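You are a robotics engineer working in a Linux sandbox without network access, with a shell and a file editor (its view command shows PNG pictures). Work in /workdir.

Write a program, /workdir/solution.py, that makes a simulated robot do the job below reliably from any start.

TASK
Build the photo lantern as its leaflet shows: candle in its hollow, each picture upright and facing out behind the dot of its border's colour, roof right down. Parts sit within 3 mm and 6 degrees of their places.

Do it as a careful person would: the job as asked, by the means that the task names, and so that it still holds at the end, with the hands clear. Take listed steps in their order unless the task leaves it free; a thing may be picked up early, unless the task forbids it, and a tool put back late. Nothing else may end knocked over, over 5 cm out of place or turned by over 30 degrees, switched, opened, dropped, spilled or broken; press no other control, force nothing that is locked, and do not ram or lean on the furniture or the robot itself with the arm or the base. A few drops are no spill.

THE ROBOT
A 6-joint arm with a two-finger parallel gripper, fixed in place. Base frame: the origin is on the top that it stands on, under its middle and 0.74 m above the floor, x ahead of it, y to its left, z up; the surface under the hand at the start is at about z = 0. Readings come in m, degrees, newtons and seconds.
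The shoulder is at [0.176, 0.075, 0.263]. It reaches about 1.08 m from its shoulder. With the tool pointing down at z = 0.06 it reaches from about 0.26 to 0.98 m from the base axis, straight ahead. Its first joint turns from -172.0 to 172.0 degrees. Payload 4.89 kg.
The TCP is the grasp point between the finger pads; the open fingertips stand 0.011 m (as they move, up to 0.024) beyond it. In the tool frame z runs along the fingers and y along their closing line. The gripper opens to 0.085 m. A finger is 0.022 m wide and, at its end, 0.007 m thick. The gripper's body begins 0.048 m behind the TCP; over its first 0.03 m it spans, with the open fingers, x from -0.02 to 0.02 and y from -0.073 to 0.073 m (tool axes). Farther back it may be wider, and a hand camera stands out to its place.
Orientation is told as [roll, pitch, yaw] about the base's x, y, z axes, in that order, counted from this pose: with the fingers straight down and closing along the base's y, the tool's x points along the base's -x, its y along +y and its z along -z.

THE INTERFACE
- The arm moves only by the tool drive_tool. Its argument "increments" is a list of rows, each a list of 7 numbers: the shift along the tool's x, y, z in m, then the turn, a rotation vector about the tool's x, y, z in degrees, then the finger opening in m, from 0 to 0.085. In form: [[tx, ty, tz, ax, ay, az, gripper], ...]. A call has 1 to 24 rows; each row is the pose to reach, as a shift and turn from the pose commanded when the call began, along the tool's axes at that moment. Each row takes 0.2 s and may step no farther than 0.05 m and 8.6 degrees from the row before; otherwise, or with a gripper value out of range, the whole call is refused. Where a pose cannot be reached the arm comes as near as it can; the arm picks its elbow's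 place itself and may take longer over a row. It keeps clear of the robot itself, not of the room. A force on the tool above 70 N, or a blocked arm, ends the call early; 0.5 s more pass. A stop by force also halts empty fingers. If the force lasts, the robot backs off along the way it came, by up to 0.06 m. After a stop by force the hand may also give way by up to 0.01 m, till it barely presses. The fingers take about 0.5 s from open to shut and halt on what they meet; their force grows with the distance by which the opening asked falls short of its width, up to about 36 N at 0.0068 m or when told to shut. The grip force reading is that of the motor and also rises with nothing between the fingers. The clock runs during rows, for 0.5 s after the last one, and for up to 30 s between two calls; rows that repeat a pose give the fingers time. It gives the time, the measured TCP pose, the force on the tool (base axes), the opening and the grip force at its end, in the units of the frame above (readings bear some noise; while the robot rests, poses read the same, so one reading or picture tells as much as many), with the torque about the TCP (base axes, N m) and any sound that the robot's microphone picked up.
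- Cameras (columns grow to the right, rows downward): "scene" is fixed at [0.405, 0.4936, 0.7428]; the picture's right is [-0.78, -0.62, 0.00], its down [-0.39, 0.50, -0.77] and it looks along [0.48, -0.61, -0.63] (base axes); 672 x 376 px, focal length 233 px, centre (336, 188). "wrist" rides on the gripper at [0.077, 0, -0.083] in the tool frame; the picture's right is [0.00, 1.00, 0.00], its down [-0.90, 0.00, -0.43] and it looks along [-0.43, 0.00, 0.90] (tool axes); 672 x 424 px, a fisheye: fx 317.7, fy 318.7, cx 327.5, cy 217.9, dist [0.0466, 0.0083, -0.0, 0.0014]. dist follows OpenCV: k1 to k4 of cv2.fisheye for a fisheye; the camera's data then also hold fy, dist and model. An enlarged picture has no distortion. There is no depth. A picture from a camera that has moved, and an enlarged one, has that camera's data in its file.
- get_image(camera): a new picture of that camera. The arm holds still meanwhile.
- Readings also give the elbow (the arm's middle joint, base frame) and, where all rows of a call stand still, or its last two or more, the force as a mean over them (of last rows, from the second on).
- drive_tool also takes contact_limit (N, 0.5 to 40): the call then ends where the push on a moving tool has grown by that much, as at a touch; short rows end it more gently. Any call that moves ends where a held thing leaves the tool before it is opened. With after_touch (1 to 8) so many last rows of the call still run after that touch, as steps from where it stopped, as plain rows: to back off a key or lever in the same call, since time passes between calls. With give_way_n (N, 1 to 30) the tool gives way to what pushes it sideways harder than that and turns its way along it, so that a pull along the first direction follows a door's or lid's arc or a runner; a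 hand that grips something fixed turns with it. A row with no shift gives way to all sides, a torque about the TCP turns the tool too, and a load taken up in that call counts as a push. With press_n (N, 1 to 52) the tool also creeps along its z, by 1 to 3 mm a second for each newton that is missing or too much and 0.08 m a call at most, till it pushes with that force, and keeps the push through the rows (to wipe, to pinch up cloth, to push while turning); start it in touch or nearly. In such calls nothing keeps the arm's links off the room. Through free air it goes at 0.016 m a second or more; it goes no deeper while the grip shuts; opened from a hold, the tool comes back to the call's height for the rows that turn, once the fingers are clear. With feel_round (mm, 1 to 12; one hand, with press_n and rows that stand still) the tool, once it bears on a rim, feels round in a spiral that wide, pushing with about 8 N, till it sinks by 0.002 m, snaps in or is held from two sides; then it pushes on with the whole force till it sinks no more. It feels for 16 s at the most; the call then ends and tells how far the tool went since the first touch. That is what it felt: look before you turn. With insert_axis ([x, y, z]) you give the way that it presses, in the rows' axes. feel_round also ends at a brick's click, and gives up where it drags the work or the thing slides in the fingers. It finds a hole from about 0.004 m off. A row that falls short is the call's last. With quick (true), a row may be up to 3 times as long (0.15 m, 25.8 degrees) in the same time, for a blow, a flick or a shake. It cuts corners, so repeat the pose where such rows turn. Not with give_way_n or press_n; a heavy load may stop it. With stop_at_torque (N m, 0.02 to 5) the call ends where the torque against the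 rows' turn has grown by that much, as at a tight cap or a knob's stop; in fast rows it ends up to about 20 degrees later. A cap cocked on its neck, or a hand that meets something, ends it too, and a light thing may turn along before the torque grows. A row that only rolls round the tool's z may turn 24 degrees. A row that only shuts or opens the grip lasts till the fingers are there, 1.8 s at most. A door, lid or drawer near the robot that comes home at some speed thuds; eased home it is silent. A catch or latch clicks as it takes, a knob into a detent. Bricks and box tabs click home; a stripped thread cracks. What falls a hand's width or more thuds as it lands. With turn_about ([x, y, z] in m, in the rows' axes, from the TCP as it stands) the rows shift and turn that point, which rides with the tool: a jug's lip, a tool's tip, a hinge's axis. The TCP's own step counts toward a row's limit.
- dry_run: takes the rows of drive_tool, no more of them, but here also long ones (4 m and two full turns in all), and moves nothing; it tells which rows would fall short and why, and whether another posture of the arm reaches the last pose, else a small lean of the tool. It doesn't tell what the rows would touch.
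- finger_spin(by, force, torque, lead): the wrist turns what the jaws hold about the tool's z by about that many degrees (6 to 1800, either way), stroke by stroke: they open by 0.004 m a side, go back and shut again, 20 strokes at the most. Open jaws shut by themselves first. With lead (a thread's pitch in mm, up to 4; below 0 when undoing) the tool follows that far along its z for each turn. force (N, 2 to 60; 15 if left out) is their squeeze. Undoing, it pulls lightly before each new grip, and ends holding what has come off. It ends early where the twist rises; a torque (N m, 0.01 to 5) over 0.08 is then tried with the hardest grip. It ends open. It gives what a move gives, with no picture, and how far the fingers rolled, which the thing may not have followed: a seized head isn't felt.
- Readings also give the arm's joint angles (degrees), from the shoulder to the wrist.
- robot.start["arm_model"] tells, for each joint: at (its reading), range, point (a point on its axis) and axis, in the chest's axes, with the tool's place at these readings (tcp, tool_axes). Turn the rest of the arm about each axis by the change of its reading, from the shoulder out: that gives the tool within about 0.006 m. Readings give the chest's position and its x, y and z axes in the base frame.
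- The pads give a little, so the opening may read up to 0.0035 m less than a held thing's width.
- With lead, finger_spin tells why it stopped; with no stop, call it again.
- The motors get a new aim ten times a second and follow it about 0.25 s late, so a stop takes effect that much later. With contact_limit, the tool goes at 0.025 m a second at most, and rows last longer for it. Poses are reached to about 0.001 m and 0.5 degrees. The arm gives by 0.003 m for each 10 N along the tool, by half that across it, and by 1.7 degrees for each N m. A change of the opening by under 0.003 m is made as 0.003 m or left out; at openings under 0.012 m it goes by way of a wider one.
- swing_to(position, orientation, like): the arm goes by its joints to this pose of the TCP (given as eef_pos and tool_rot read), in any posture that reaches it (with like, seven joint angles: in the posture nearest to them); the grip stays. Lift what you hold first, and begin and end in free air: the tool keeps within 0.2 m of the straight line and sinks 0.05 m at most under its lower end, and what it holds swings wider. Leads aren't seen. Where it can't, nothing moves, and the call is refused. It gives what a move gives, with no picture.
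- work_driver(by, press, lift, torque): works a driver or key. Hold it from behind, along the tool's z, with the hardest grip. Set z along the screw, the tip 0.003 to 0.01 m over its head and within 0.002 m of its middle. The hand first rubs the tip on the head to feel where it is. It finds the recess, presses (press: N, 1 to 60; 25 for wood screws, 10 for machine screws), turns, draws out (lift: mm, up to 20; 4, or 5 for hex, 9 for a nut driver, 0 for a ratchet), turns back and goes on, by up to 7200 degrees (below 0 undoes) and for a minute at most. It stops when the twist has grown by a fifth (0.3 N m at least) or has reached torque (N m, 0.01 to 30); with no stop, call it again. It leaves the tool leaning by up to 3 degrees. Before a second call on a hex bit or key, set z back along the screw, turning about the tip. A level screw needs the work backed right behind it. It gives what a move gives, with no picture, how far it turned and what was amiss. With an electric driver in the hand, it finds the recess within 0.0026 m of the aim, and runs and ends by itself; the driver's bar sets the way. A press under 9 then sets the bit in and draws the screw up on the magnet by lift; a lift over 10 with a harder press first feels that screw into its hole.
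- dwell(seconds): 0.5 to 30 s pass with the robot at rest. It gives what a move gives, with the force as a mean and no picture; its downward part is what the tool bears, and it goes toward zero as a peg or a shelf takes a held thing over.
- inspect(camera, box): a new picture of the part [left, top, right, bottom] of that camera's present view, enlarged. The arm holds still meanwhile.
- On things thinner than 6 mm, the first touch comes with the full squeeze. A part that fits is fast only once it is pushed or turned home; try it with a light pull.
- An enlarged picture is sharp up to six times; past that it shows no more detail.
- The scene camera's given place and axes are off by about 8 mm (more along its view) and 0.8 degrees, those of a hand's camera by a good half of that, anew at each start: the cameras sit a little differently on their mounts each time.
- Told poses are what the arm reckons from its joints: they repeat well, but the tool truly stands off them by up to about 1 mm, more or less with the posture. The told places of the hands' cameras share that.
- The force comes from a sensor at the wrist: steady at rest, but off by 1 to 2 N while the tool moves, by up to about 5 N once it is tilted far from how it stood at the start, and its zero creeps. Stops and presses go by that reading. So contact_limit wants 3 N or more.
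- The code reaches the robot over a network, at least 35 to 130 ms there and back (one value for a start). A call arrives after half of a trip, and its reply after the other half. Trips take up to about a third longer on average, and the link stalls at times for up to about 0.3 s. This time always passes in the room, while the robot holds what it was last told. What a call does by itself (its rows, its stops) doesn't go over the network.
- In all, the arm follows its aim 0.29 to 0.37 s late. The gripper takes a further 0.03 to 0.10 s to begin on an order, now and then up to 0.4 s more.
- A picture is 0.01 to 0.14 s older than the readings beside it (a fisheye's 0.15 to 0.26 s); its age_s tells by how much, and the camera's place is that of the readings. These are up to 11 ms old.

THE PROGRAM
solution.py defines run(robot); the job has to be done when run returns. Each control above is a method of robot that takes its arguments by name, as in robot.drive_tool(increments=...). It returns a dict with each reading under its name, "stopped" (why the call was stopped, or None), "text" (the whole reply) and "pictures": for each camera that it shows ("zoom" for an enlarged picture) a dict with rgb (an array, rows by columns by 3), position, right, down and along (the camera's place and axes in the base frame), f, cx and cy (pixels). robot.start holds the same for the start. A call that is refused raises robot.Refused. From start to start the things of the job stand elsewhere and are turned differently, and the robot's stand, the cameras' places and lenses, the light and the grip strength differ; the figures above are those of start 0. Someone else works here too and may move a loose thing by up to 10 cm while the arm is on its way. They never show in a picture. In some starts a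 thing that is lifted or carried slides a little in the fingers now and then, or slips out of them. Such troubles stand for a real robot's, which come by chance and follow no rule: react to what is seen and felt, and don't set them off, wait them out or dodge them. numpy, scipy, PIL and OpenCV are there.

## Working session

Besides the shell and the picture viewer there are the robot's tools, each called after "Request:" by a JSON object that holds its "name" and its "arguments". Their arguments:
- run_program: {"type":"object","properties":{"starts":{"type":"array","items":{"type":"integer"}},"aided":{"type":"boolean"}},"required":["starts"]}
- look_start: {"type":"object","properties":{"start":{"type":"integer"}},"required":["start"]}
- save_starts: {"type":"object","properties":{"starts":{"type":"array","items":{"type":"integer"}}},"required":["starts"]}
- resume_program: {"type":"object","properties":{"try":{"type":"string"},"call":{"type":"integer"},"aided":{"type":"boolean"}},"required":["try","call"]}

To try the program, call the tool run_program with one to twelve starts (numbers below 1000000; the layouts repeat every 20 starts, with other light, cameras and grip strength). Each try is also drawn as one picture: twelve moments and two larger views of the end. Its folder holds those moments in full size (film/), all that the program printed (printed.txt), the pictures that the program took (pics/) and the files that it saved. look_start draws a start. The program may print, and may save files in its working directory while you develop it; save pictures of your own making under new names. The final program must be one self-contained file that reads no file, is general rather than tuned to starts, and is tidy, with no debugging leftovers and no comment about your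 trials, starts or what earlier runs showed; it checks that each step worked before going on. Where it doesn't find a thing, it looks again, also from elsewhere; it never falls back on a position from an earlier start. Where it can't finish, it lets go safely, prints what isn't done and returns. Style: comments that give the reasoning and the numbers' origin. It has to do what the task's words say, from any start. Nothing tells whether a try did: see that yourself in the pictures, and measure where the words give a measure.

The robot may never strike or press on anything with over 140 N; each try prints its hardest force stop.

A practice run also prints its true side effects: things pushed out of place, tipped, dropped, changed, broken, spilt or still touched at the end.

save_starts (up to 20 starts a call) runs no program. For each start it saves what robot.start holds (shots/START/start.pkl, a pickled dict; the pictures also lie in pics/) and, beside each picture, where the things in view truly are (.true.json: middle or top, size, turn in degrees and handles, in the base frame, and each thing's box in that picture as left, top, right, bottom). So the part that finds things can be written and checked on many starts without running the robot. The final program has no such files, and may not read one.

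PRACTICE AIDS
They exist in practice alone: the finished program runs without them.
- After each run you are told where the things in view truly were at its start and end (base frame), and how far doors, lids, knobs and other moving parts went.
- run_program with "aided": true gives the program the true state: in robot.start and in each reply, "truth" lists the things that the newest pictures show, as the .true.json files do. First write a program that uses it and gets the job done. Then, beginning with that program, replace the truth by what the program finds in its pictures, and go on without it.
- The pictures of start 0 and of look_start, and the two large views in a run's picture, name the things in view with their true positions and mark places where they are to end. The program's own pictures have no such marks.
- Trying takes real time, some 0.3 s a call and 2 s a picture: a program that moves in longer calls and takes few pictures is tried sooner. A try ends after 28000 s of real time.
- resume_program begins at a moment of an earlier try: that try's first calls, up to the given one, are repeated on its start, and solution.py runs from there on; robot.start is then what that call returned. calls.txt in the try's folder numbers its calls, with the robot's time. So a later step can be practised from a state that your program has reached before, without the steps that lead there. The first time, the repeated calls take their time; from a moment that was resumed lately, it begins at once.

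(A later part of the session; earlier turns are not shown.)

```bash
        """(pose, grasp) pairs by which it can be put in its place."""
        pads = [turn(z=spin) @ shift(z=self.grip_height) for spin in self.grip_turns]
        return [(pose, Grasp(T @ DOWN @ turn(y=pitch), T, self.width, self.opening, 0, 0))
                for T, pitch in itertools.product(pads, self.pitches)]

    def landings(self):
        """(marks, rest, headings) for the ways in which it may have come to rest."""
        return [(self.marks, shift(z=z), self.headings) for z in self.levels]


class Candle(Part):
    shape, marks, headings = CANDLE, CANDLE_MARKS, [0]
    middle, size = 0.012, 0.035     # for aiming close-ups: a height on it, and their half width
    width, opening = 0.038, 0.056
    grip_height = 0.030         # leaves the fingertips 8 mm up, clear of the 6 mm deep hollow's rim
    grip_turns = seat_turns = range(0, 360, 30)
    entry = HOLLOW_DEPTH        # how far above its seat it first meets the lantern
    loose_spread = [2, 2, 0.7, 0.1, 0.1, 0]
    levels = MAT_Z, BASE_TOP    # what it may land on


class Roof(Part):
    shape, marks, headings = ROOF, ROOF_MARKS, range(0, 90, 5)
    middle, size = 0.03, 0.075
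    width, opening = 0.032, 0.054
    grip_height, top = 0.062, 0.067
    grip_turns = seat_turns = QUARTERS
    entry = TENON
    loose_spread = [2, 2, 0.7, 0.1, 0.1, 1]
    held_limits, held_spread = [4, 0, 16, 0, 8, 10], [1.5, 0.5, 2, 1.5, 2, 3]    # its round knob can spin
    levels = MAT_Z, 0.03, BASE_TOP + POST_BODY + TENON

    def __init__(self, posts):
        super().__init__("roof", shift(z=POST_BODY))
        self.posts = posts


class TallPart(Part):
    """A part that topples when it falls. It is then pinched by its sides with the hand leaning
    about halfway over, and stood up by leaning the hand as far the other way."""

    def pinches(self, heights, pitches):
        """pitch is the tool's angle to the part; depth, how far past its middle the pads reach."""
        width, opening = self.pinch_width, self.pinch_width + 0.01
        for spin, height, pitch, depth in itertools.product(self.pinch_turns, heights, pitches, self.depths):
            pads = turn(z=spin) @ shift(z=height)
            corner = shift(x=0.011 * np.sign(90 - pitch), z=-fingertip(width))      # the pads' lowest
            tool = pads @ shift(x=depth) @ DOWN @ turn(y=-pitch) @ corner
            cost = (max(self.depths) - depth + 0.2 * abs(height - heights[0])) / MM
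            yield Grasp(tool, pads, width, opening, self.release(height), cost)

    def grasps(self, pose):
        found = super().grasps(pose)
        if lean(pose) > 20:
            found += itertools.product(self.either_end(pose), self.pinches(self.pinch_heights, (30, 38, 45, 52)))
        return found

    def carries(self, pose):
        """(pose, grasp) pairs that only serve to lay it down somewhere else."""
        return list(itertools.product([pose], self.pinches((0.05, 0.03, 0.07, 0.012, 0.086), (50, 70, 90, 110, 130))))

    def lying(self, x, y, z, heading, tilt=90):
        """Its pose with its middle at this point, tipped over by the tilt."""
        return shift(x, y, z) @ turn(z=heading) @ turn(x=tilt) @ shift(z=-self.length / 2)

    def landings(self):
        def propped(tilt, floor):
            return self.lying(0, 0, floor + self.width / 2 + self.length / 2 * np.cos(np.radians(tilt)), 0, tilt)

        rests = [propped(90, MAT_Z), propped(90, BASE_TOP)] + [propped(tilt, MAT_Z) for tilt in (76, 56, 32)]
        return [(self.marks, self.rest, self.headings)] + [(self.lying_marks, T, range(0, 360, 8)) for T in rests]


class Post(TallPart):
    shape, marks, headings, holder, rest = POST, POST_MARKS, [0], RACK, shift(z=RACK_TOP)
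    middle, size = 0.06, 0.045
    width, opening = 0.014, 0.036
    grip_height, top = POST_BODY, POST_BODY + TENON
    grip_turns = seat_turns = QUARTERS
    entry = TENON
    loose_spread = [2, 2, 0.7, 0.5, 0.5, 3]
    length, lying_marks = POST_BODY, LYING_POST_MARKS
    pinch_width, pinch_turns, pinch_heights = 0.014, QUARTERS, (0.08, 0.068, 0.09)
    depths = 0.011, 0.0055, 0.003       # it is 7 mm from its middle to what it lies on

    def either_end(self, pose):
        return [pose, pose @ shift(z=POST_BODY) @ turn(x=180)]

    def release(self, height):
        return 0


class Pane(TallPart):
    shape, headings, holder = PANE, range(0, 180, 5), STAND
    middle, size = 0.06, 0.055
    width, opening = 0.003, 0.028
    grip_height = top = PANE_HEIGHT
    grip_turns, seat_turns = (0, 180), (0,)
    pitches = (0, 12, -12, -24)     # at +24 the camera would no longer see its lower corner
    entry = POST_BODY + TENON
    check_from = 3              # from in front, since edge on its height wouldn't show
    loose_spread = [2, 1, 0.5, 1.5, 0.1, 1]     # it leans by about 2 degrees in its stand
    length = PANE_HEIGHT
    pinch_width, pinch_turns, pinch_heights = 0.072, (90, 270), (0.078, 0.088, 0.066)
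    depths = 0.01, 0.005, 0.002     # at the least, the tips come down on what it lies on

    def __init__(self, colour, posts):
        side = turn(z=90 * SIDE_COLOURS.index(colour) - 90) @ shift(y=PITCH)
        super().__init__(f"{colour} pane", side)
        self.colour, self.marks, self.lying_marks = colour, pane_marks(colour), lying_pane_marks(colour)
        self.posts = [post for post in posts if norm((post.seat - side)[:3, 3]) < 1.5 * PITCH]

    def either_end(self, pose):
        return [pose]

    def release(self, height):
        """Pads on its sides reach up to 18 mm below where they hold it, and must stay above the posts."""
        return self.entry + 0.004 - (height - 0.018)


def leaflet():
    """The parts in the order of the leaflet's steps 2 to 8."""
    posts = [Post(f"post {n + 1}", shift(i * PITCH, j * PITCH)) for n, (i, j) in enumerate(CORNERS)]
    panes = [Pane(colour, posts) for colour in ("blue", "orange", "green", "red")]
    return [Candle("candle", shift(z=-HOLLOW_DEPTH)), *posts, *panes, Roof(posts)]
E
rm src/70_build.py
cat > src/70_look.py <<'E'

# ---------------------------------------------------------------------------------------------
# Keeping track of what is where.
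# ---------------------------------------------------------------------------------------------

SURVEY_Z = 0.38         # from here one wide picture takes in the whole mat
SEEN = 0.5              # share of a shape's edges that must match; bare mat gives under 0.3
BASE_SPREAD = [2, 2, 0.7, 0.05, 0.05, 1]


def facing(point):
    """The yaw that puts the last joint near the middle of its range at this place."""
    return np.degrees(np.arctan2(point[1], point[0])) - 15


def camera_over(point, z, x=0.0, y=0.0):
    """The hand's pose that has the camera over a point, or so far aside along the tool's axes."""
    return hand_down(*point[:2], z, facing(point)) @ shift(x - 0.077, y)


class Lookout:
    def __init__(self, robot):
        self.arm = Arm(robot)
        self.cameras = Cameras(robot, self.arm)
        self.parts = leaflet()
        self.base = None        # the base's pose
        self.mat = None         # the mat's pose
        self.mat_tone = None    # its colour in the wrist camera
        self.held = None        # the part in the fingers
        self.grasp = None       # how it was taken
        self.grip = None        # its pose in the tool's axes

    def other_parts(self, but=None):
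        poses = [(part, part.pose if part.built is None else self.base @ part.built) for part in self.parts]
        return [(part.shape, pose) for part, pose in poses if pose is not None and part not in (but, self.held)]

    def things(self, but=None):
        """(shape, pose) of all that is known to stand on the mat, the base first."""
        holders = [(part.holder, part.home) for part in self.parts if part.holder and part.home is not None]
        return [(BASE, self.base), (PLATE, shift())] + holders + self.other_parts(but)

    def room(self, tool, opening, but=None):
        """The least gaps between the arm's end in this pose and the things, and the surroundings."""
        hand, wrist = hand_shape(opening, camera=True), wrist_points(tool)
        points = carry(tool, hand.points)

        def gap(shape, pose):
            return min(shape.distance(pose, points), shape.distance(pose, wrist) - WRIST_RADIUS,
                       hand.distance(tool, carry(pose, shape.points)))

        return (min(gap(shape, pose) for shape, pose in self.things(but) if shape is not PLATE),
                min(gap(shape, self.mat @ pose) for shape, pose in SURROUNDINGS))

    def seat(self, part):
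        """The part's place in the room; a pane or the roof is aimed at its posts' tops as they are."""
        if not part.posts:
            return self.base @ part.seat
        meant = np.array([carry(between(part.seat, post.seat), [0, 0, POST_BODY])[:2] for post in part.posts])
        seen = np.array([carry(between(part.seat, post.built), [0, 0, POST_BODY + 0.005])[:2] for post in part.posts])
        off = seen.mean(0) - meant.mean(0)
        twist = np.angle(np.vdot(meant @ [1, 1j], (seen - off) @ [1, 1j]), deg=True)
        return self.base @ part.seat @ shift(*off) @ turn(z=twist)

    def past_held(self, view):
        if self.held:
            view.blockers.append((self.held.shape, view.tool @ self.grip))
        return view

    def wide(self):
        return self.past_held(self.cameras.wide())

    def close_up(self, point, half):
        return self.past_held(self.cameras.close_up(point, half))

    def paint(self, view, colour):
        return likeness(tones(view.rgb) - self.mat_tone, colour)

    def visit(self, tool):
        """Goes to a viewpoint if it is in reach and clear of the wall; returns whether it did."""
        clear = self.mat is None or min(self.room(tool, self.arm.opening)) > 0.01
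        if not clear or self.arm.spin_to(tool) is None:
            return False
        self.arm.travel(tool)
        return True

    # ----- The base -----

E
python3 - <<'E'
exec(open('/workdir/dev/ed.py').read())
old=open('/workdir/bak/src_025/70_build.py').read()
def part(a,b): return old[old.index(a):old.index(b)]
t=part('    def find_base(self):','    def survey(self):')
t=t.replace('''        def look_down_on(guess):    # with the camera over it, so that a held roof hides nothing
            self.arm.travel(hand_down(*guess[:2, 3], SURVEY_Z, facing(guess[:2, 3])) @ shift(x=-0.075))

''','').replace('look_down_on(self.base)','self.arm.travel(camera_over(self.base[:3, 3], SURVEY_Z))').replace('look_down_on(guess)','self.arm.travel(camera_over(guess[:3, 3], SURVEY_Z))')
t=t.replace('''                goals = [hand_down(*here[:2, 3], SURVEY_Z, yaw_of(here) + spin) for spin in (80, 120)]
                self.arm.travel(next(goal for goal in goals if self.arm.spin_to(goal) is not None))
''','''                any(self.visit(hand_down(*here[:2, 3], SURVEY_Z, yaw_of(here) + spin)) for spin in (80, 120))
''')
t+='''    def locate_base(self, view, rough):
        limits, others = [8, 8, 0, 0, 0, 4] if rough else [2, 2, 0, 0, 0, 0], self.things()[1:]
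        if rough or len(view.outline(BASE, self.base, others)[0]) > 25:     # a leaning hand may not see it
            pose, share = match(view, BASE, [self.base], limits, BASE_SPREAD, others)
            if share < SEEN:
                raise Trouble("the base isn't where it was")
            self.base = upright(pose)

'''+part('    def locate_posts(','    def locate_held(')+'''    # ----- Loose parts -----

    def survey(self, but=None):
        """Looks at the mat from four sides and finds the loose parts that stand. Returns the views."""
        middle, views = self.base[:3, 3], []
        spins = (135, 45, -45, -135) if self.arm.reading["joint angles"][-1] < 0 else (-135, -45, 45, 135)
        for spin in spins:
            if self.visit(hand_down(*middle[:2], SURVEY_Z, facing(middle) + spin) @ shift(x=0.1)):
                views.append(self.wide())
        survey = Survey(against_mat(views, middle), middle, 0.55, 0.003)
        if self.mat is None:
            self.mat = survey.mat_pose()
            self.mat_tone = np.median([tone for view in views if (tone := mat_tone(view, middle)) is not None], 0)
        taken = []
        for part in [part for part in self.parts if part.built is None and part is not but]:
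            found = [pose for score, pose in survey.search(part.marks, part.rest, part.headings, 9)
                     if score > 0.33 and BASE.distance(self.base, pose[None, :3, 3]) > 0.01
                     and all(norm((pose - T)[:2, 3]) > 0.025 for T in taken)]
            part.pose = found[0] if found else None
            if found:
                taken.append(part.pose)
                if isinstance(part, Post):      # a first guess; the close-up tries other headings too
                    part.pose = part.pose @ turn(z=heading(self.mat))
                if isinstance(part, Pane):
                    part.pose = self.face_front(part.pose, survey.views)
            if part.home is None:
                part.home = part.pose
        return survey.views

    @staticmethod
    def face_front(pose, views):
        """A pane's pose, turned round if need be so that its y axis comes out of the picture."""
        points = carry(pose, [(x * MM, 0, z * MM) for x in range(-20, 21, 5) for z in range(30, 81, 5)])
        votes = 0
        for view, tone in views:        # a back is at least 0.7 plain, a picture under 0.2
            side = (view.eye - points[0]) @ pose[:3, 1] / norm(view.eye - points[0])
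            plain = likeness(sample(np.float32(tone), view.project(points)), "plain")
            votes += (abs(side) > 0.15) * side * (view.shows(points) * (0.45 - plain)).sum()
        return pose @ turn(z=0 if votes > 0 else 180)

    def lose(self, part, why):
        part.last, part.pose = part.pose, None
        raise Trouble(f"the {part.name} {why}")

    def locate_standing(self, part):
        """Fits a part that the survey has found, in a close-up."""
        view = self.close_up(carry(part.pose, [0, 0, part.middle]), part.size + 0.015)
        others = self.things(but=part)[1:]
        spins = (0, 15, -15, 30, -30, 45) if isinstance(part, Post) else (0,)
        pose, _ = match(view, part.shape, [part.pose @ turn(z=spin) for spin in spins],
                        [14, 14, 0, 0, 0, 6 * (len(part.headings) > 1)], part.loose_spread, others)
        pose, share = fit(view, part.shape, pose, part.loose_spread, others)
        if share < SEEN:
            self.lose(part, "isn't where it was")
        part.pose = self.face_front(pose, [(view, tones(view.rgb) - self.mat_tone)]) if isinstance(part, Pane) else pose
        if part.holder and norm((pose - part.home)[:2, 3]) < 0.02:
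            part.home = at_height(upright(pose), part.rest[2, 3])

    def locate_near(self, part, axes):
        """The last look before the grasp, from so near that the camera's errors hardly count."""
        size = part.size if lean(part.pose) < 20 else 0.075
        view = self.close_up(carry(part.pose, [0, 0, part.middle]), size)
        pose, share = match(view, part.shape, [part.pose], [2, 2, 0, 0, 0, 0], [1, 1, 0.3, 0.3, 0.3, 0.5],
                            self.things(but=part)[1:], axes)
        if share < 0.4:
            self.lose(part, "isn't where it was")
        part.pose = pose

    def seek(self, part):
        """Finds a part that has fallen or been moved, however it has come to rest."""
        views = [without(view, tone, self.other_parts(but=part)) for view, tone in self.survey(but=part)]
        survey = Survey(views, self.base[:3, 3], 0.55, 0.004)
        last = (self.base if part.last is None else part.last)[:2, 3]
        leads = [(score - 0.3 * norm(pose[:2, 3] - last), marks, pose) for marks, rest, headings in part.landings()
                 for score, pose in survey.search(marks, rest, headings, 3, z_step=0.008)]
        tried = []
        for _, marks, guess in sorted(leads, key=lambda lead: -lead[0]):
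            middle = carry(guess, [0, 0, part.middle])
            if len(tried) < 3 and all(norm((middle - point)[:2]) > 0.05 for point in tried):
                tried.append(middle)
                if self.examine(part, marks, guess):
                    return
        raise Trouble(f"the {part.name} is nowhere to be seen")

    def examine(self, part, marks, guess):
        """Looks at a guess from all round, and settles the part's pose if it is there."""
        middle, views = carry(guess, [0, 0, part.middle]), []
        for x, y in (0, -0.15), (0.14, 0), (0, 0.15), (-0.02, 0):
            if self.visit(camera_over(middle, TRAVEL_Z, x, y)):
                views.append(self.close_up(middle, 0.11))
        pose, share = self.fit_all(part, marks, guess, views)
        if share < SEEN:
            return False
        if isinstance(part, Post) and lean(pose) > 20:      # the pads will roll it level
            level = np.cross(pose[:3, 2], [0, 0, 1]) @ pose[:3, :2]
            pose = pose @ turn(z=np.degrees(np.arctan2(level[1], level[0])))
        part.pose = self.right_way_up(part, pose, views) if isinstance(part, Pane) else pose
        return True

    def fit_all(self, part, marks, guess, views):
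        """A pose from several close-ups, first by colour and then by edges; and the edges' share."""
        if len(views) < 2:
            return guess, 0.0
        others, spread = self.things(but=part), [2, 2, 2, 2, 2, 2]
        tinted = [without(view, tones(view.rgb) - self.mat_tone, self.other_parts(but=part)) for view in views]
        pose = home_in(tinted, marks, guess, part.middle)
        if isinstance(part, Post):      # colour doesn't tell how it is rolled
            pose = pose if pose[2, 2] > 0 else part.either_end(pose)[1]
            pose = max((pose @ turn(z=spin) for spin in range(0, 90, 10)),
                       key=lambda T: sum(fit(view, POST, T, spread, others)[1] for view in views))
        for limit in 3, 1:
            fits = [(view, *match(view, part.shape, [pose], [limit] * 3 + [0] * 3, spread, others,
                                  pose @ shift(z=part.middle))) for view in views]
            fits = sorted(fits, key=lambda f: -f[2])[:3]
            pose = triangulate([(view, seen) for view, seen, _ in fits], part.shape)
        return pose, fits[1][2]

    def right_way_up(self, part, pose, views):
        """Settles which end of a pane is its top, and which face its picture."""
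        pose = self.face_front(pose, [(view, tones(view.rgb) - self.mat_tone) for view in views])
        other_way = shift(z=PANE_HEIGHT) @ turn(y=180)
        if abs(pose[2, 2]) > 0.8:       # it stands, as it fell, on its foot
            return pose if pose[2, 2] > 0 else pose @ other_way
        middle = carry(pose, [0, 0, PANE_HEIGHT / 2])
        self.visit(camera_over(middle + 0.2 * np.sign(pose[2, 1]) * pose[:3, 1], 0.24))
        view = self.close_up(middle, 0.068)
        seen, _ = match(view, PANE, [pose], [2, 0, 2, 0, 0, 0], [1, 1, 1, 1, 1, 1], self.things(but=part))
        return pose if squareness(view, seen, self.paint(view, part.colour)) > 0 else pose @ other_way

    # ----- The part in the fingers, and in the lantern -----

    def check_hold(self):
        # The pads give, so the opening reads a little under the part's width.
        if self.held and not max(0.001, self.grasp.width - 0.004) < self.arm.width < self.grasp.width + 0.002:
            part, self.held = self.held, None
            part.pose = self.arm.pose @ self.grip
            self.lose(part, "isn't in the fingers")

    def look_at_held(self):
        self.check_hold()
        part = self.held
        pinched = self.grasp.width > part.width or self.grip[2, 2] > -0.88
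        middle = carry(self.arm.pose @ self.grip, [0, 0, part.middle])
        view = self.cameras.close_up(middle, 0.08 if pinched else part.size + 0.015)
        guess, pads = view.tool @ self.grip, view.tool @ between(self.grasp.tool, self.grasp.pads)
        if isinstance(part, Pane) and not pinched:
            pads = guess @ shift(z=PANE_HEIGHT - 0.01)
            pose, share = slid_pane(view, guess, pads, self.paint(view, part.colour))
            pose, _ = fit(view, PANE, pose, [0.3, 0.3, 1, 0.2, 0.5, 0.3], (), pads, 0.6 * MM)
        else:
            pose, share = match(view, part.shape, [guess], part.held_limits, part.held_spread, self.things(), pads)
        if share < 0.4:
            raise Trouble(f"the {part.name} can't be made out in the fingers")
        self.grip = between(view.tool, pose)

'''+part('    def measure(self, part):','    def press_home(').rstrip()+'\n'
open('/workdir/src/70_look.py','a').write(t)
E
cat > src/80_build.py <<'E'


# ---------------------------------------------------------------------------------------------
# Building.
# ---------------------------------------------------------------------------------------------

TOUCH = 5               # N at which lowering ends; a part slides in the fingers at 16 N
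MAX_LEAN = 53           # degrees; beyond it the gripper's body would come down on the mat


def with_margin(tool, margin):
    """Poses round this one that must be in reach too, to leave room for corrections."""
    inward = -0.01 * margin * tool[:2, 3] / norm(tool[:2, 3])
    return [tool @ turn(z=5 * margin), tool @ turn(z=-5 * margin), shift(*inward, -0.006 * margin) @ tool]


def approach_axes(tool, point):
    """Axes at a point, with y along the closing line and z the way up that stays between the pads."""
    T = shift(*point)
    across = np.cross(tool[:3, 1], [0, 0, 1])
    T[:3, 0], T[:3, 1] = across / norm(across), tool[:3, 1]
    T[:3, 2] = np.cross(T[:3, 0], T[:3, 1])
    return T


class Builder(Lookout):

    # ----- Choosing how to hold the hand -----

    def awkwardness(self, tool, opening, part):
        """A cost for a pose of the hand: for leaning, for a last joint far from its middle, for passing
        near other things, and for holding the camera out beyond the mat. Infinite if it would touch."""
        tilt = 180 - lean(tool)
        if tilt > MAX_LEAN:
            return np.inf
        things, surroundings = self.room(tool, opening, but=part)
        if things < 0.5 * MM or surroundings < -1 * MM:     # fingertips may graze the mat
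            return np.inf
        outside = max(abs(carry(between(self.mat, tool), [0.1, 0, -0.09])[:2]) - MAT_HALF)
        return (tilt / 2 + tilt ** 2 / 200 + 0.03 * abs(wrap(yaw_of(tool) - facing(tool[:2, 3])))
                + 3 * max(0, 15 - things / MM) + 0.5 * max(0, outside / MM + 10))

    def seats(self, part, grasp):
        """The poses in which the part may be let go in the lantern, by how it is turned there."""
        return {spin: shift(z=grasp.release) @ self.seat(part) @ turn(z=spin) for spin in part.seat_turns}

    def ways_to(self, goals, part, grasp):
        """(cost, key, tool's pose) for those of the part's goals where the hand has room, handiest first."""
        tools = {key: goal @ grasp.tool for key, goal in goals.items()}
        ways = [(self.awkwardness(tool, grasp.opening, part), key, tool) for key, tool in tools.items()]
        return sorted((way for way in ways if way[0] < np.inf), key=lambda way: way[0])

    def can_reach(self, tool, margin=1.0):
        return self.arm.spin_to(tool, with_margin(tool, margin)) is not None

    def choose(self, part, choices, goal=None):
        """The handiest (pose, grasp) pair that has room and reach both where the part is and at
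        the goal, or else at its seat. None if there is no such pair."""
        options = []
        for pose, grasp in choices:
            cost = self.awkwardness(pose @ grasp.tool, grasp.opening, part) + grasp.cost
            if cost < np.inf:
                ways = self.ways_to(self.seats(part, grasp) if goal is None else {0: goal}, part, grasp)
                options += [(cost + ways[0][0], pose, grasp, ways)] if ways else []
        options.sort(key=lambda option: option[0])
        for margin, (_, pose, grasp, ways) in itertools.product((1, 0.5, 0.2, 0), options[:24]):
            self.arm.opening = grasp.opening
            if self.can_reach(pose @ grasp.tool, margin) and any(self.can_reach(tool, margin) for _, _, tool in ways):
                return pose, grasp
        return None

    def free_spots(self, part):
        """The three points of the mat that are farthest from everything else, but 6 cm apart."""
        points = carry(self.mat, [(x, y, MAT_Z) for x in np.arange(-0.3, 0.31, 0.02) for y in np.arange(-0.1, 0.11, 0.02)])
        taken = np.vstack([carry(pose, shape.points) for shape, pose in self.things(but=part)])[::3, :2]
        free = norm(points[:, None, :2] - taken, 2).min(1) * (abs(norm(points[:, :2], 1) - 0.55) < 0.2)
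        for _ in range(3):
            spot = points[free.argmax()]
            free[norm(points - spot, 1) < 0.06] = 0
            yield spot

    # ----- Taking -----

    def take(self, part, grasp):
        arm = self.arm
        arm.opening = grasp.opening
        axes = approach_axes(part.pose @ grasp.tool, (part.pose @ grasp.pads)[:3, 3])
        up = axes[:3, 2]
        arm.travel(shift(*0.05 * up) @ part.pose @ grasp.tool)
        self.locate_near(part, axes)
        tool = part.pose @ grasp.tool
        arm.go(shift(*0.04 * up) @ tool)
        arm.settle(shift(*0.04 * up) @ tool)
        touched = arm.line(tool, step=0.005, contact_limit=6)
        if norm((arm.pose - tool)[:3, 3]) > 0.003:
            self.lose(part, "can't be got at")
        if not touched:
            arm.settle(tool)
        arm.fingers(0)
        error = to_steps(between(arm.pose, tool))       # the pads square it
        self.held, self.grasp = part, grasp
        self.grip = from_steps(error * [1, 0, 1, 0, 1, 0]) @ np.linalg.inv(grasp.tool)
        self.check_hold()
        arm.go(shift(*0.025 * up) @ arm.pose, step=0.006)       # straight out of its holder
        self.check_hold()
        if (clear := self.clear_of_plate(arm.pose)) is not None:
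            arm.go(clear, step=0.006)

    def clear_of_plate(self, tool):
        """A pose farther out from which the held part can rise past the robot's plate, if one is needed."""
        def gap(tool):
            return PLATE.distance(shift(), carry(tool @ self.grip, self.held.shape.points) * [1, 1, 0] + [0, 0, 0.08])

        outward = tool[:2, 3] / norm(tool[:2, 3])
        tools = [shift(*outward * way) @ tool for way in np.arange(0, 0.1, 0.002)]
        return None if gap(tool) > 0.012 else next((T for T in tools if gap(T) > 0.012), tools[-1])

    def set_down(self, pose):
        part, arm = self.held, self.arm
        tool = pose @ np.linalg.inv(self.grip)
        above = shift(z=0.025) @ tool
        clear = self.clear_of_plate(above)
        arm.travel(above if clear is None else clear)
        arm.go(above)
        arm.line(shift(z=-0.004) @ tool, step=0.003, contact_limit=TOUCH)
        self.let_go()
        part.pose = pose

    def lay_out(self, part):
        """Moves a fallen part to where there is room to take it for the lantern."""
        tilt = 90 * np.sign(part.pose[2, 1])        # the same side stays up
        for x, y, z in self.free_spots(part):
            poses = [part.lying(x, y, z + part.width / 2, angle, tilt) for angle in range(0, 360, 30)]
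            there = self.choose(part, [(pose, grasp) for pose in poses for T, grasp in part.grasps(pose) if T is pose])
            here = there and self.choose(part, part.carries(part.pose), shift(z=0.012) @ there[0])
            if here:
                self.take(part, here[1])
                self.set_down(there[0])
                if not self.examine(part, part.lying_marks, part.pose):
                    self.lose(part, "isn't where it was laid")
                return

    def pick(self, part):
        if part.pose is None:
            self.seek(part)
        elif lean(part.pose) < 5 and (choice := self.choose(part, part.grasps(part.pose))):
            # Seen from straight above, a tall part's place and height can't be told apart.
            sides = [at_height(choice[0] @ choice[1].tool @ shift(y=side), TRAVEL_Z) for side in (0.11, -0.11)]
            self.arm.travel(min(sides, key=lambda tool: abs(norm(tool[:2, 3]) - 0.55)))
            self.locate_standing(part)
        choice = self.choose(part, part.grasps(part.pose))
        if not choice and isinstance(part, TallPart) and lean(part.pose) > 20:
            self.lay_out(part)
            choice = self.choose(part, part.grasps(part.pose))
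        if not choice:
            self.lose(part, "can't be got at")
        part.pose, grasp = choice
        self.take(part, grasp)

    # ----- Putting in -----

    def tool_at(self, spin, height, aside=0.0):
        """The tool's pose that has the held part so far above its place, or a share of the way from
        there toward the base's middle."""
        seat = self.seat(self.held)
        return shift(*aside * (self.base - seat)[:2, 3], height) @ seat @ turn(z=spin) @ np.linalg.inv(self.grip)

    def height(self):
        """How far the held part is above its place."""
        return (self.arm.pose @ self.grip)[2, 3] - self.seat(self.held)[2, 3]

    def place(self, part):
        arm = self.arm
        ways = self.ways_to(self.seats(part, self.grasp), part, self.grasp)
        spin = next((spin for margin in (1, 0.2, 0) for _, spin, tool in ways if self.can_reach(tool, margin)), None)
        if spin is None:
            raise Trouble(f"the {part.name}'s place is out of reach")
        over = at_height(self.tool_at(spin, 0, 0.3), TRAVEL_Z)
        arm.travel(straightened(over))
        self.look_at_held()
        self.locate_base(self.close_up(self.base[:3, 3], 0.09), rough=True)
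        if lean(over) <= 150:
            arm.go(over)
        for attempt in range(4):
            arm.go(self.tool_at(spin, part.entry + 0.014, 0.3))
            self.look_at_held()
            view = self.close_up(carry(self.base, [0, 0, part.seat[2, 3] / 2 + part.entry / 2]), 0.085)
            self.locate_base(view, rough=False)
            self.locate_posts(view, part.posts)
            arm.go(self.tool_at(spin, part.entry + 0.012), step=0.01)
            arm.go(self.tool_at(spin, part.entry + 0.004), step=0.005)
            arm.settle(self.tool_at(spin, part.entry + 0.004), self.grip[:3, 3])
            self.lower(part)
            if self.went_in(part, feel=attempt > 0):
                return
            arm.go(shift(z=part.entry + 0.014 - self.height()) @ arm.pose, step=0.01)
        raise Trouble(f"the {part.name} doesn't go in")

    def lower(self, part):
        """Straight down till it touches: slowly at the mouth and at the bottom, since the arm
        stops 0.3 s late and then presses with 3 N for each millimetre."""
        arm, release = self.arm, self.grasp.release
        stages = [(part.entry - 0.018, 0.002), (release or 0.008, 0.005)] if part.entry > 0.03 else []
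        for height, step in stages + [(-0.008, 0.002)] * (not release):
            if arm.line(shift(z=height - self.height()) @ arm.pose, step, contact_limit=TOUCH):
                break
        self.check_hold()

    def went_in(self, part, feel):
        if isinstance(part, Pane):      # 20 mm down the grooves it is in; drawn back, it would pull a post out
            return self.height() < 0.08
        if self.height() > 0.002:       # it may have slid in the fingers
            self.look_at_held()
        if self.height() > 0.002 and feel:
            down = [float(x) for x in -self.arm.pose[2, :3]]
            self.arm.drive([self.arm.pose] * 3, press_n=8, feel_round=3, insert_axis=down)
            self.check_hold()
        return self.height() < 0.002

    def let_go(self):
        self.arm.fingers(self.grasp.opening)
        self.held = None
        self.arm.go(shift(z=0.05) @ self.arm.pose, step=0.015)

E
python3 - <<'E'
old=open('/workdir/bak/src_025/70_build.py').read()
t=old[old.index('    def press_home('):]
t=t.replace('self.let_go(part)\n        self.check','self.let_go()\n        self.check')
t=t.replace('''            part.built = None
''','''            part.built, part.pose, part.last = None, None, self.base
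''')
t=t.replace('''        if not self.held:
            self.survey()
''','').replace('and a fresh look at everything','and a fresh look at the base')
t=t.replace('''        if not self.held:
            self.arm.fingers(max(self.arm.opening, 0.03))
''','''        if not self.held and self.arm.opening < 0.02:
            self.arm.fingers(self.grasp.opening if self.grasp else 0.03)
''')
a=t.index('        part, arm = self.held, self.arm\n        if part:'); b=t.index('def run(')
t=t[:a]+'''        if self.held:
            self.set_down(self.held.pose)
        self.arm.rise()


'''+t[b:]
open('/workdir/src/80_build.py','a').write(t)
E
sed -i "s#^for _f in sorted.*#exec(compile(''.join(open(_f).read() for _f in sorted(glob.glob('/workdir/src/[1-8]*.py'))),'all','exec'))#" dev/lib.py; dev/mk.sh final; python3 -m pyflakes solution.py 2>&1 | head
```

```text
1624 solution.py
python3.13: No module named pyflakes
```

```bash
cd /workdir; ls; wc -l src/*.py dev/*.py; cat dev/mk.sh; cat dev/debug.py
```

```text
bak
dev
pics
runs
shots
solution.py
src
start0
view
    93 src/10_geom.py
   185 src/20_shapes.py
   155 src/30_view.py
   211 src/35_paint.py
   138 src/40_arm.py
    53 src/50_camera.py
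   157 src/60_parts.py
   335 src/70_look.py
   297 src/80_build.py
    96 dev/debug.py
    35 dev/e1.py
    57 dev/e2.py
    35 dev/e3.py
     5 dev/ed.py
    22 dev/g1.py
    18 dev/g2.py
    35 dev/g3.py
    30 dev/g4.py
    30 dev/lib.py
    49 dev/lib0.py
    13 dev/m.py
    20 dev/mont.py
    12 dev/t1.py
    15 dev/t10.py
    35 dev/t11.py
    15 dev/t12.py
    21 dev/t2.py
    29 dev/t3.py
    16 dev/t4.py
    10 dev/t5.py
    31 dev/t6.py
     8 dev/t7.py
    12 dev/t8.py
    20 dev/t9.py
    11 dev/truths.py
    66 dev/vis0.py
    35 dev/x1.py
    20 dev/x2.py
    10 dev/x3.py
    37 dev/x4.py
    22 dev/x_exp.py
    38 dev/x_lib.py
  2532 total
#!/bin/bash
# mk.sh [final] | [x file] [resume rundir call]
cd /workdir; cat src/[1-8]*.py > solution.py
if [ "$1" != final ]; then
  cat dev/debug.py >> solution.py
  if [ "$1" = x ]; then cat $2 >> solution.py; shift; shift; fi
  if [ "$1" = resume ]; then python3 - $2 $3 <<'P'
import sys,base64
s=open('solution.py').read()
open('solution.py','w').write(s.replace('#RESUME#','_RESUME=(%s,%r)'%(sys.argv[2],base64.b64encode(open('runs/%s/state%s.pkl'%tuple(sys.argv[1:]),'rb').read()))))
P
  fi
fi
python3 -c "import ast;ast.parse(open('solution.py').read())"; wc -l solution.py

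# ======== development hooks ========
import pickle,sys,traceback,base64
np.set_printoptions(suppress=True,linewidth=200,precision=2)
_log=open('log.txt','w'); _st=dict(n=0,b=None,clock=0,depth=0,calls=0,truth=None,last={})
def LOG(*a): print('%6.1f'%_st['clock'],*a,file=_log); _log.flush()
_names={id(v):k for k,v in list(globals().items()) if isinstance(v,Shape)}
_ims={}
def _draw(view,shape,pose,others):
    if not hasattr(view,'tag'): view.tag='x'
    im=_ims.setdefault(view.tag,view.rgb[...,::-1].astype(np.uint8).copy())
    for u in view.outline(shape,pose,others)[1]: cv2.circle(im,tuple(np.int32(u*16)),14,(255,0,255),-1,cv2.LINE_AA,4)
    cv2.imwrite('v%s.jpg'%view.tag,im,[cv2.IMWRITE_JPEG_QUALITY,85])
_TN={'candle':'candle','post':'post','blue':'lake','orange':'sunset','green':'daisy','red':'poppy','roof':'roof'}
def _truth_held():
    b=_st['b']; T=_st['truth']
    if not(T and b and b.held and b.grip is not None): return
    c=[t for t in T if _TN[b.held.name.split()[0]] in t['name']]
    if not c: return
    t=min(c,key=lambda t:norm(np.array(t['centre'])-b.arm.pose[:3,3])); h={'candle':.0175,'post':.05,'roof':.0335}.get(b.held.name.split()[0],.049)
    P=b.arm.pose@b.grip; d=(np.array(t['centre'])-carry(P,[0,0,h]))@b.arm.pose[:3,:3]*1000
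    LOG('       TRUTH held %s: centre in tool'%b.held.name,(np.array(t['centre'])-b.arm.pose[:3,3])@b.arm.pose[:3,:3]*1000,'minus belief',d,'tilt',t['tilt'],'(belief %.1f)'%lean(P),'dyaw %.1f'%wrap(t['yaw']-heading(P),90))
class _Proxy:
    def __init__(s,r): s._r=r; s.start=r.start; s.Refused=r.Refused
    def __getattr__(s,n):
        f=getattr(s._r,n)
        def g(**k):
            r=f(**k); _st['calls']+=1
            if 'clock' in r: _st['clock']=r['clock']
            if r.get('truth') and r.get('pictures'):
                _st['truth']=r['truth']
                for t in r['truth']:
                    if 'post' in t['name'] or 'pane' in t['name']: continue
                    o=_st['last'].get(t['name']); _st['last'][t['name']]=t; b=_st['b']
                    if o and norm(np.subtract(o['centre'],t['centre']))>.003 and not(b and b.held and _TN[b.held.name.split()[0]] in t['name']): LOG('       TRUTH moved',t['name'],o['centre'],o['yaw'],'->',t['centre'],t['yaw'],t['tilt'])
            return r
        return g
_wv=Cameras.wrist_view
def wv(self,p):
    v=_wv(self,p); _st['n']+=1; v.tag='%03d'%_st['n']; _ims.clear(); b=_st['b']
    cv2.imwrite('v%s.jpg'%v.tag,p['rgb'][...,::-1],[cv2.IMWRITE_JPEG_QUALITY,85])
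    pickle.dump(dict(jpg=cv2.imencode('.jpg',p['rgb'],[cv2.IMWRITE_JPEG_QUALITY,97,cv2.IMWRITE_JPEG_SAMPLING_FACTOR,cv2.IMWRITE_JPEG_SAMPLING_FACTOR_444])[1],tool=v.tool,focal=v.focal,centre=v.centre,dist=v.dist,width=self.arm.width,mount=self.mount,truth=_st['truth'],state=b and _state(b),by=[sys._getframe(k).f_code.co_name for k in range(1,5)]),open('v%s.pkl'%v.tag,'wb')); _truth_held(); return v
Cameras.wrist_view=wv
def _wrapfit(f,name):
    def g(view,shape,guess,*a,**k):
        _st['depth']+=1
        try: pose,share=f(view,shape,guess,*a,**k)
        finally: _st['depth']-=1
        if not _st['depth']:
            g0=guess[0] if name=='match' else guess; a2=a[1:] if name=='match' else a
            oth=a2[1] if len(a2)>1 else (); ax=a2[2] if len(a2)>2 and a2[2] is not None else g0
            d=to_steps(between(ax,pose@np.linalg.inv(g0)@ax))
            LOG('   ',name,getattr(view,'tag',''),sys._getframe(1).f_code.co_name,_names.get(id(shape)),d,'share %.2f'%share,'n',len(view.outline(shape,pose,oth)[0])); _draw(view,shape,pose,oth)
        return pose,share
    return g
fit=_wrapfit(fit,'fit'); match=_wrapfit(match,'match')
_drive=Arm.drive
def drive(self,poses,**o):
    r=_drive(self,poses,**o); l=self.reading
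    extra=[x for x in l['text'].split('\n') if 'sound' in x or 'heard' in x or 'went' in x]
    if r or o or extra: LOG('      drive',sys._getframe(2).f_code.co_name,o,'left',to_steps(between(self.pose,poses[-1])),'F',l['force'],'w',l['grip_width'],(r or '')[:110].replace('the force on the tool changed by as much as was asked','touch').split('; the com')[0],extra)
    return r
Arm.drive=drive
_SIMPLE=(np.ndarray,int,float,str,bool,type(None),np.floating)
def _state(b):
    keep=lambda o:{k:v for k,v in o.__dict__.items() if isinstance(v,_SIMPLE)}
    return dict(builder=keep(b),cameras=keep(b.cameras),arm=keep(b.arm),parts=[keep(p) for p in b.parts],held=b.parts.index(b.held) if b.held else None,lens={k:(v if k!='rgb' else np.zeros(v.shape[:2]+(0,),np.uint8)) for k,v in b.cameras.lens.items()})
def _wrapm(name):
    f=getattr(Builder,name,None)
    if f is None: return
    def g(self,*a,**k):
        _st['b']=self; LOG(name,*[x.name for x in a if isinstance(x,Part)],'(call %d)'%_st['calls'] if name in('install','regroup') else '')
        if name in('install','regroup'): pickle.dump(_state(self),open('state%d.pkl'%_st['calls'],'wb'))
        if name=='lower': LOG('    aim error',to_steps(between(self.seat(a[0]),self.arm.pose@self.grip)))
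        try: r=f(self,*a,**k)
        except Trouble as e: LOG('  !! TROUBLE in',name,e,'at',to_steps(self.arm.pose)[:3]); raise
        if name=='lower': LOG('    height %.1f'%(self.height(a[0])*1000),to_steps(between(self.seat(a[0]),self.arm.pose@self.grip)))
        if name=='pick': LOG('    grip',to_steps(self.grip)[:3],'w',self.arm.width,'lean %.1f'%(180-lean(self.arm.pose)),'j7',self.arm.reading['joint angles'][-1])
        if name=='calibrate': LOG('    mount',to_steps(between(self.cameras.told_mount,self.cameras.mount)),'base',to_steps(self.base))
        if name=='survey': LOG('    base',to_steps(self.base),[(p.name,None if p.pose is None else to_steps(p.pose).round().astype(int).tolist()) for p in self.parts if p.built is None])
        return r
    setattr(Builder,name,g)
for _n in 'find_base calibrate survey install pick place lower let_go check regroup park press_home'.split(): _wrapm(_n)
_RESUME=None
#RESUME#
_run=run
def run(robot):
    robot=_Proxy(robot)
    if _RESUME:
        S=pickle.loads(base64.b64decode(_RESUME[1])); _st['calls']=_RESUME[0]; robot.start=dict(robot._r.dwell(seconds=0.5),pictures=dict(wrist=S['lens'])); _st['calls']+=1
        def prepare(b):
            b.__dict__.update(S['builder']); b.cameras.__dict__.update(S['cameras']); b.arm.__dict__.update(S['arm'])
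            for p,d in zip(b.parts,S['parts']): p.__dict__.update(d)
            b.held=None if S['held'] is None else b.parts[S['held']]; _st['b']=b
        Builder.prepare=prepare
    globals().get('experiment',_run)(robot)
```

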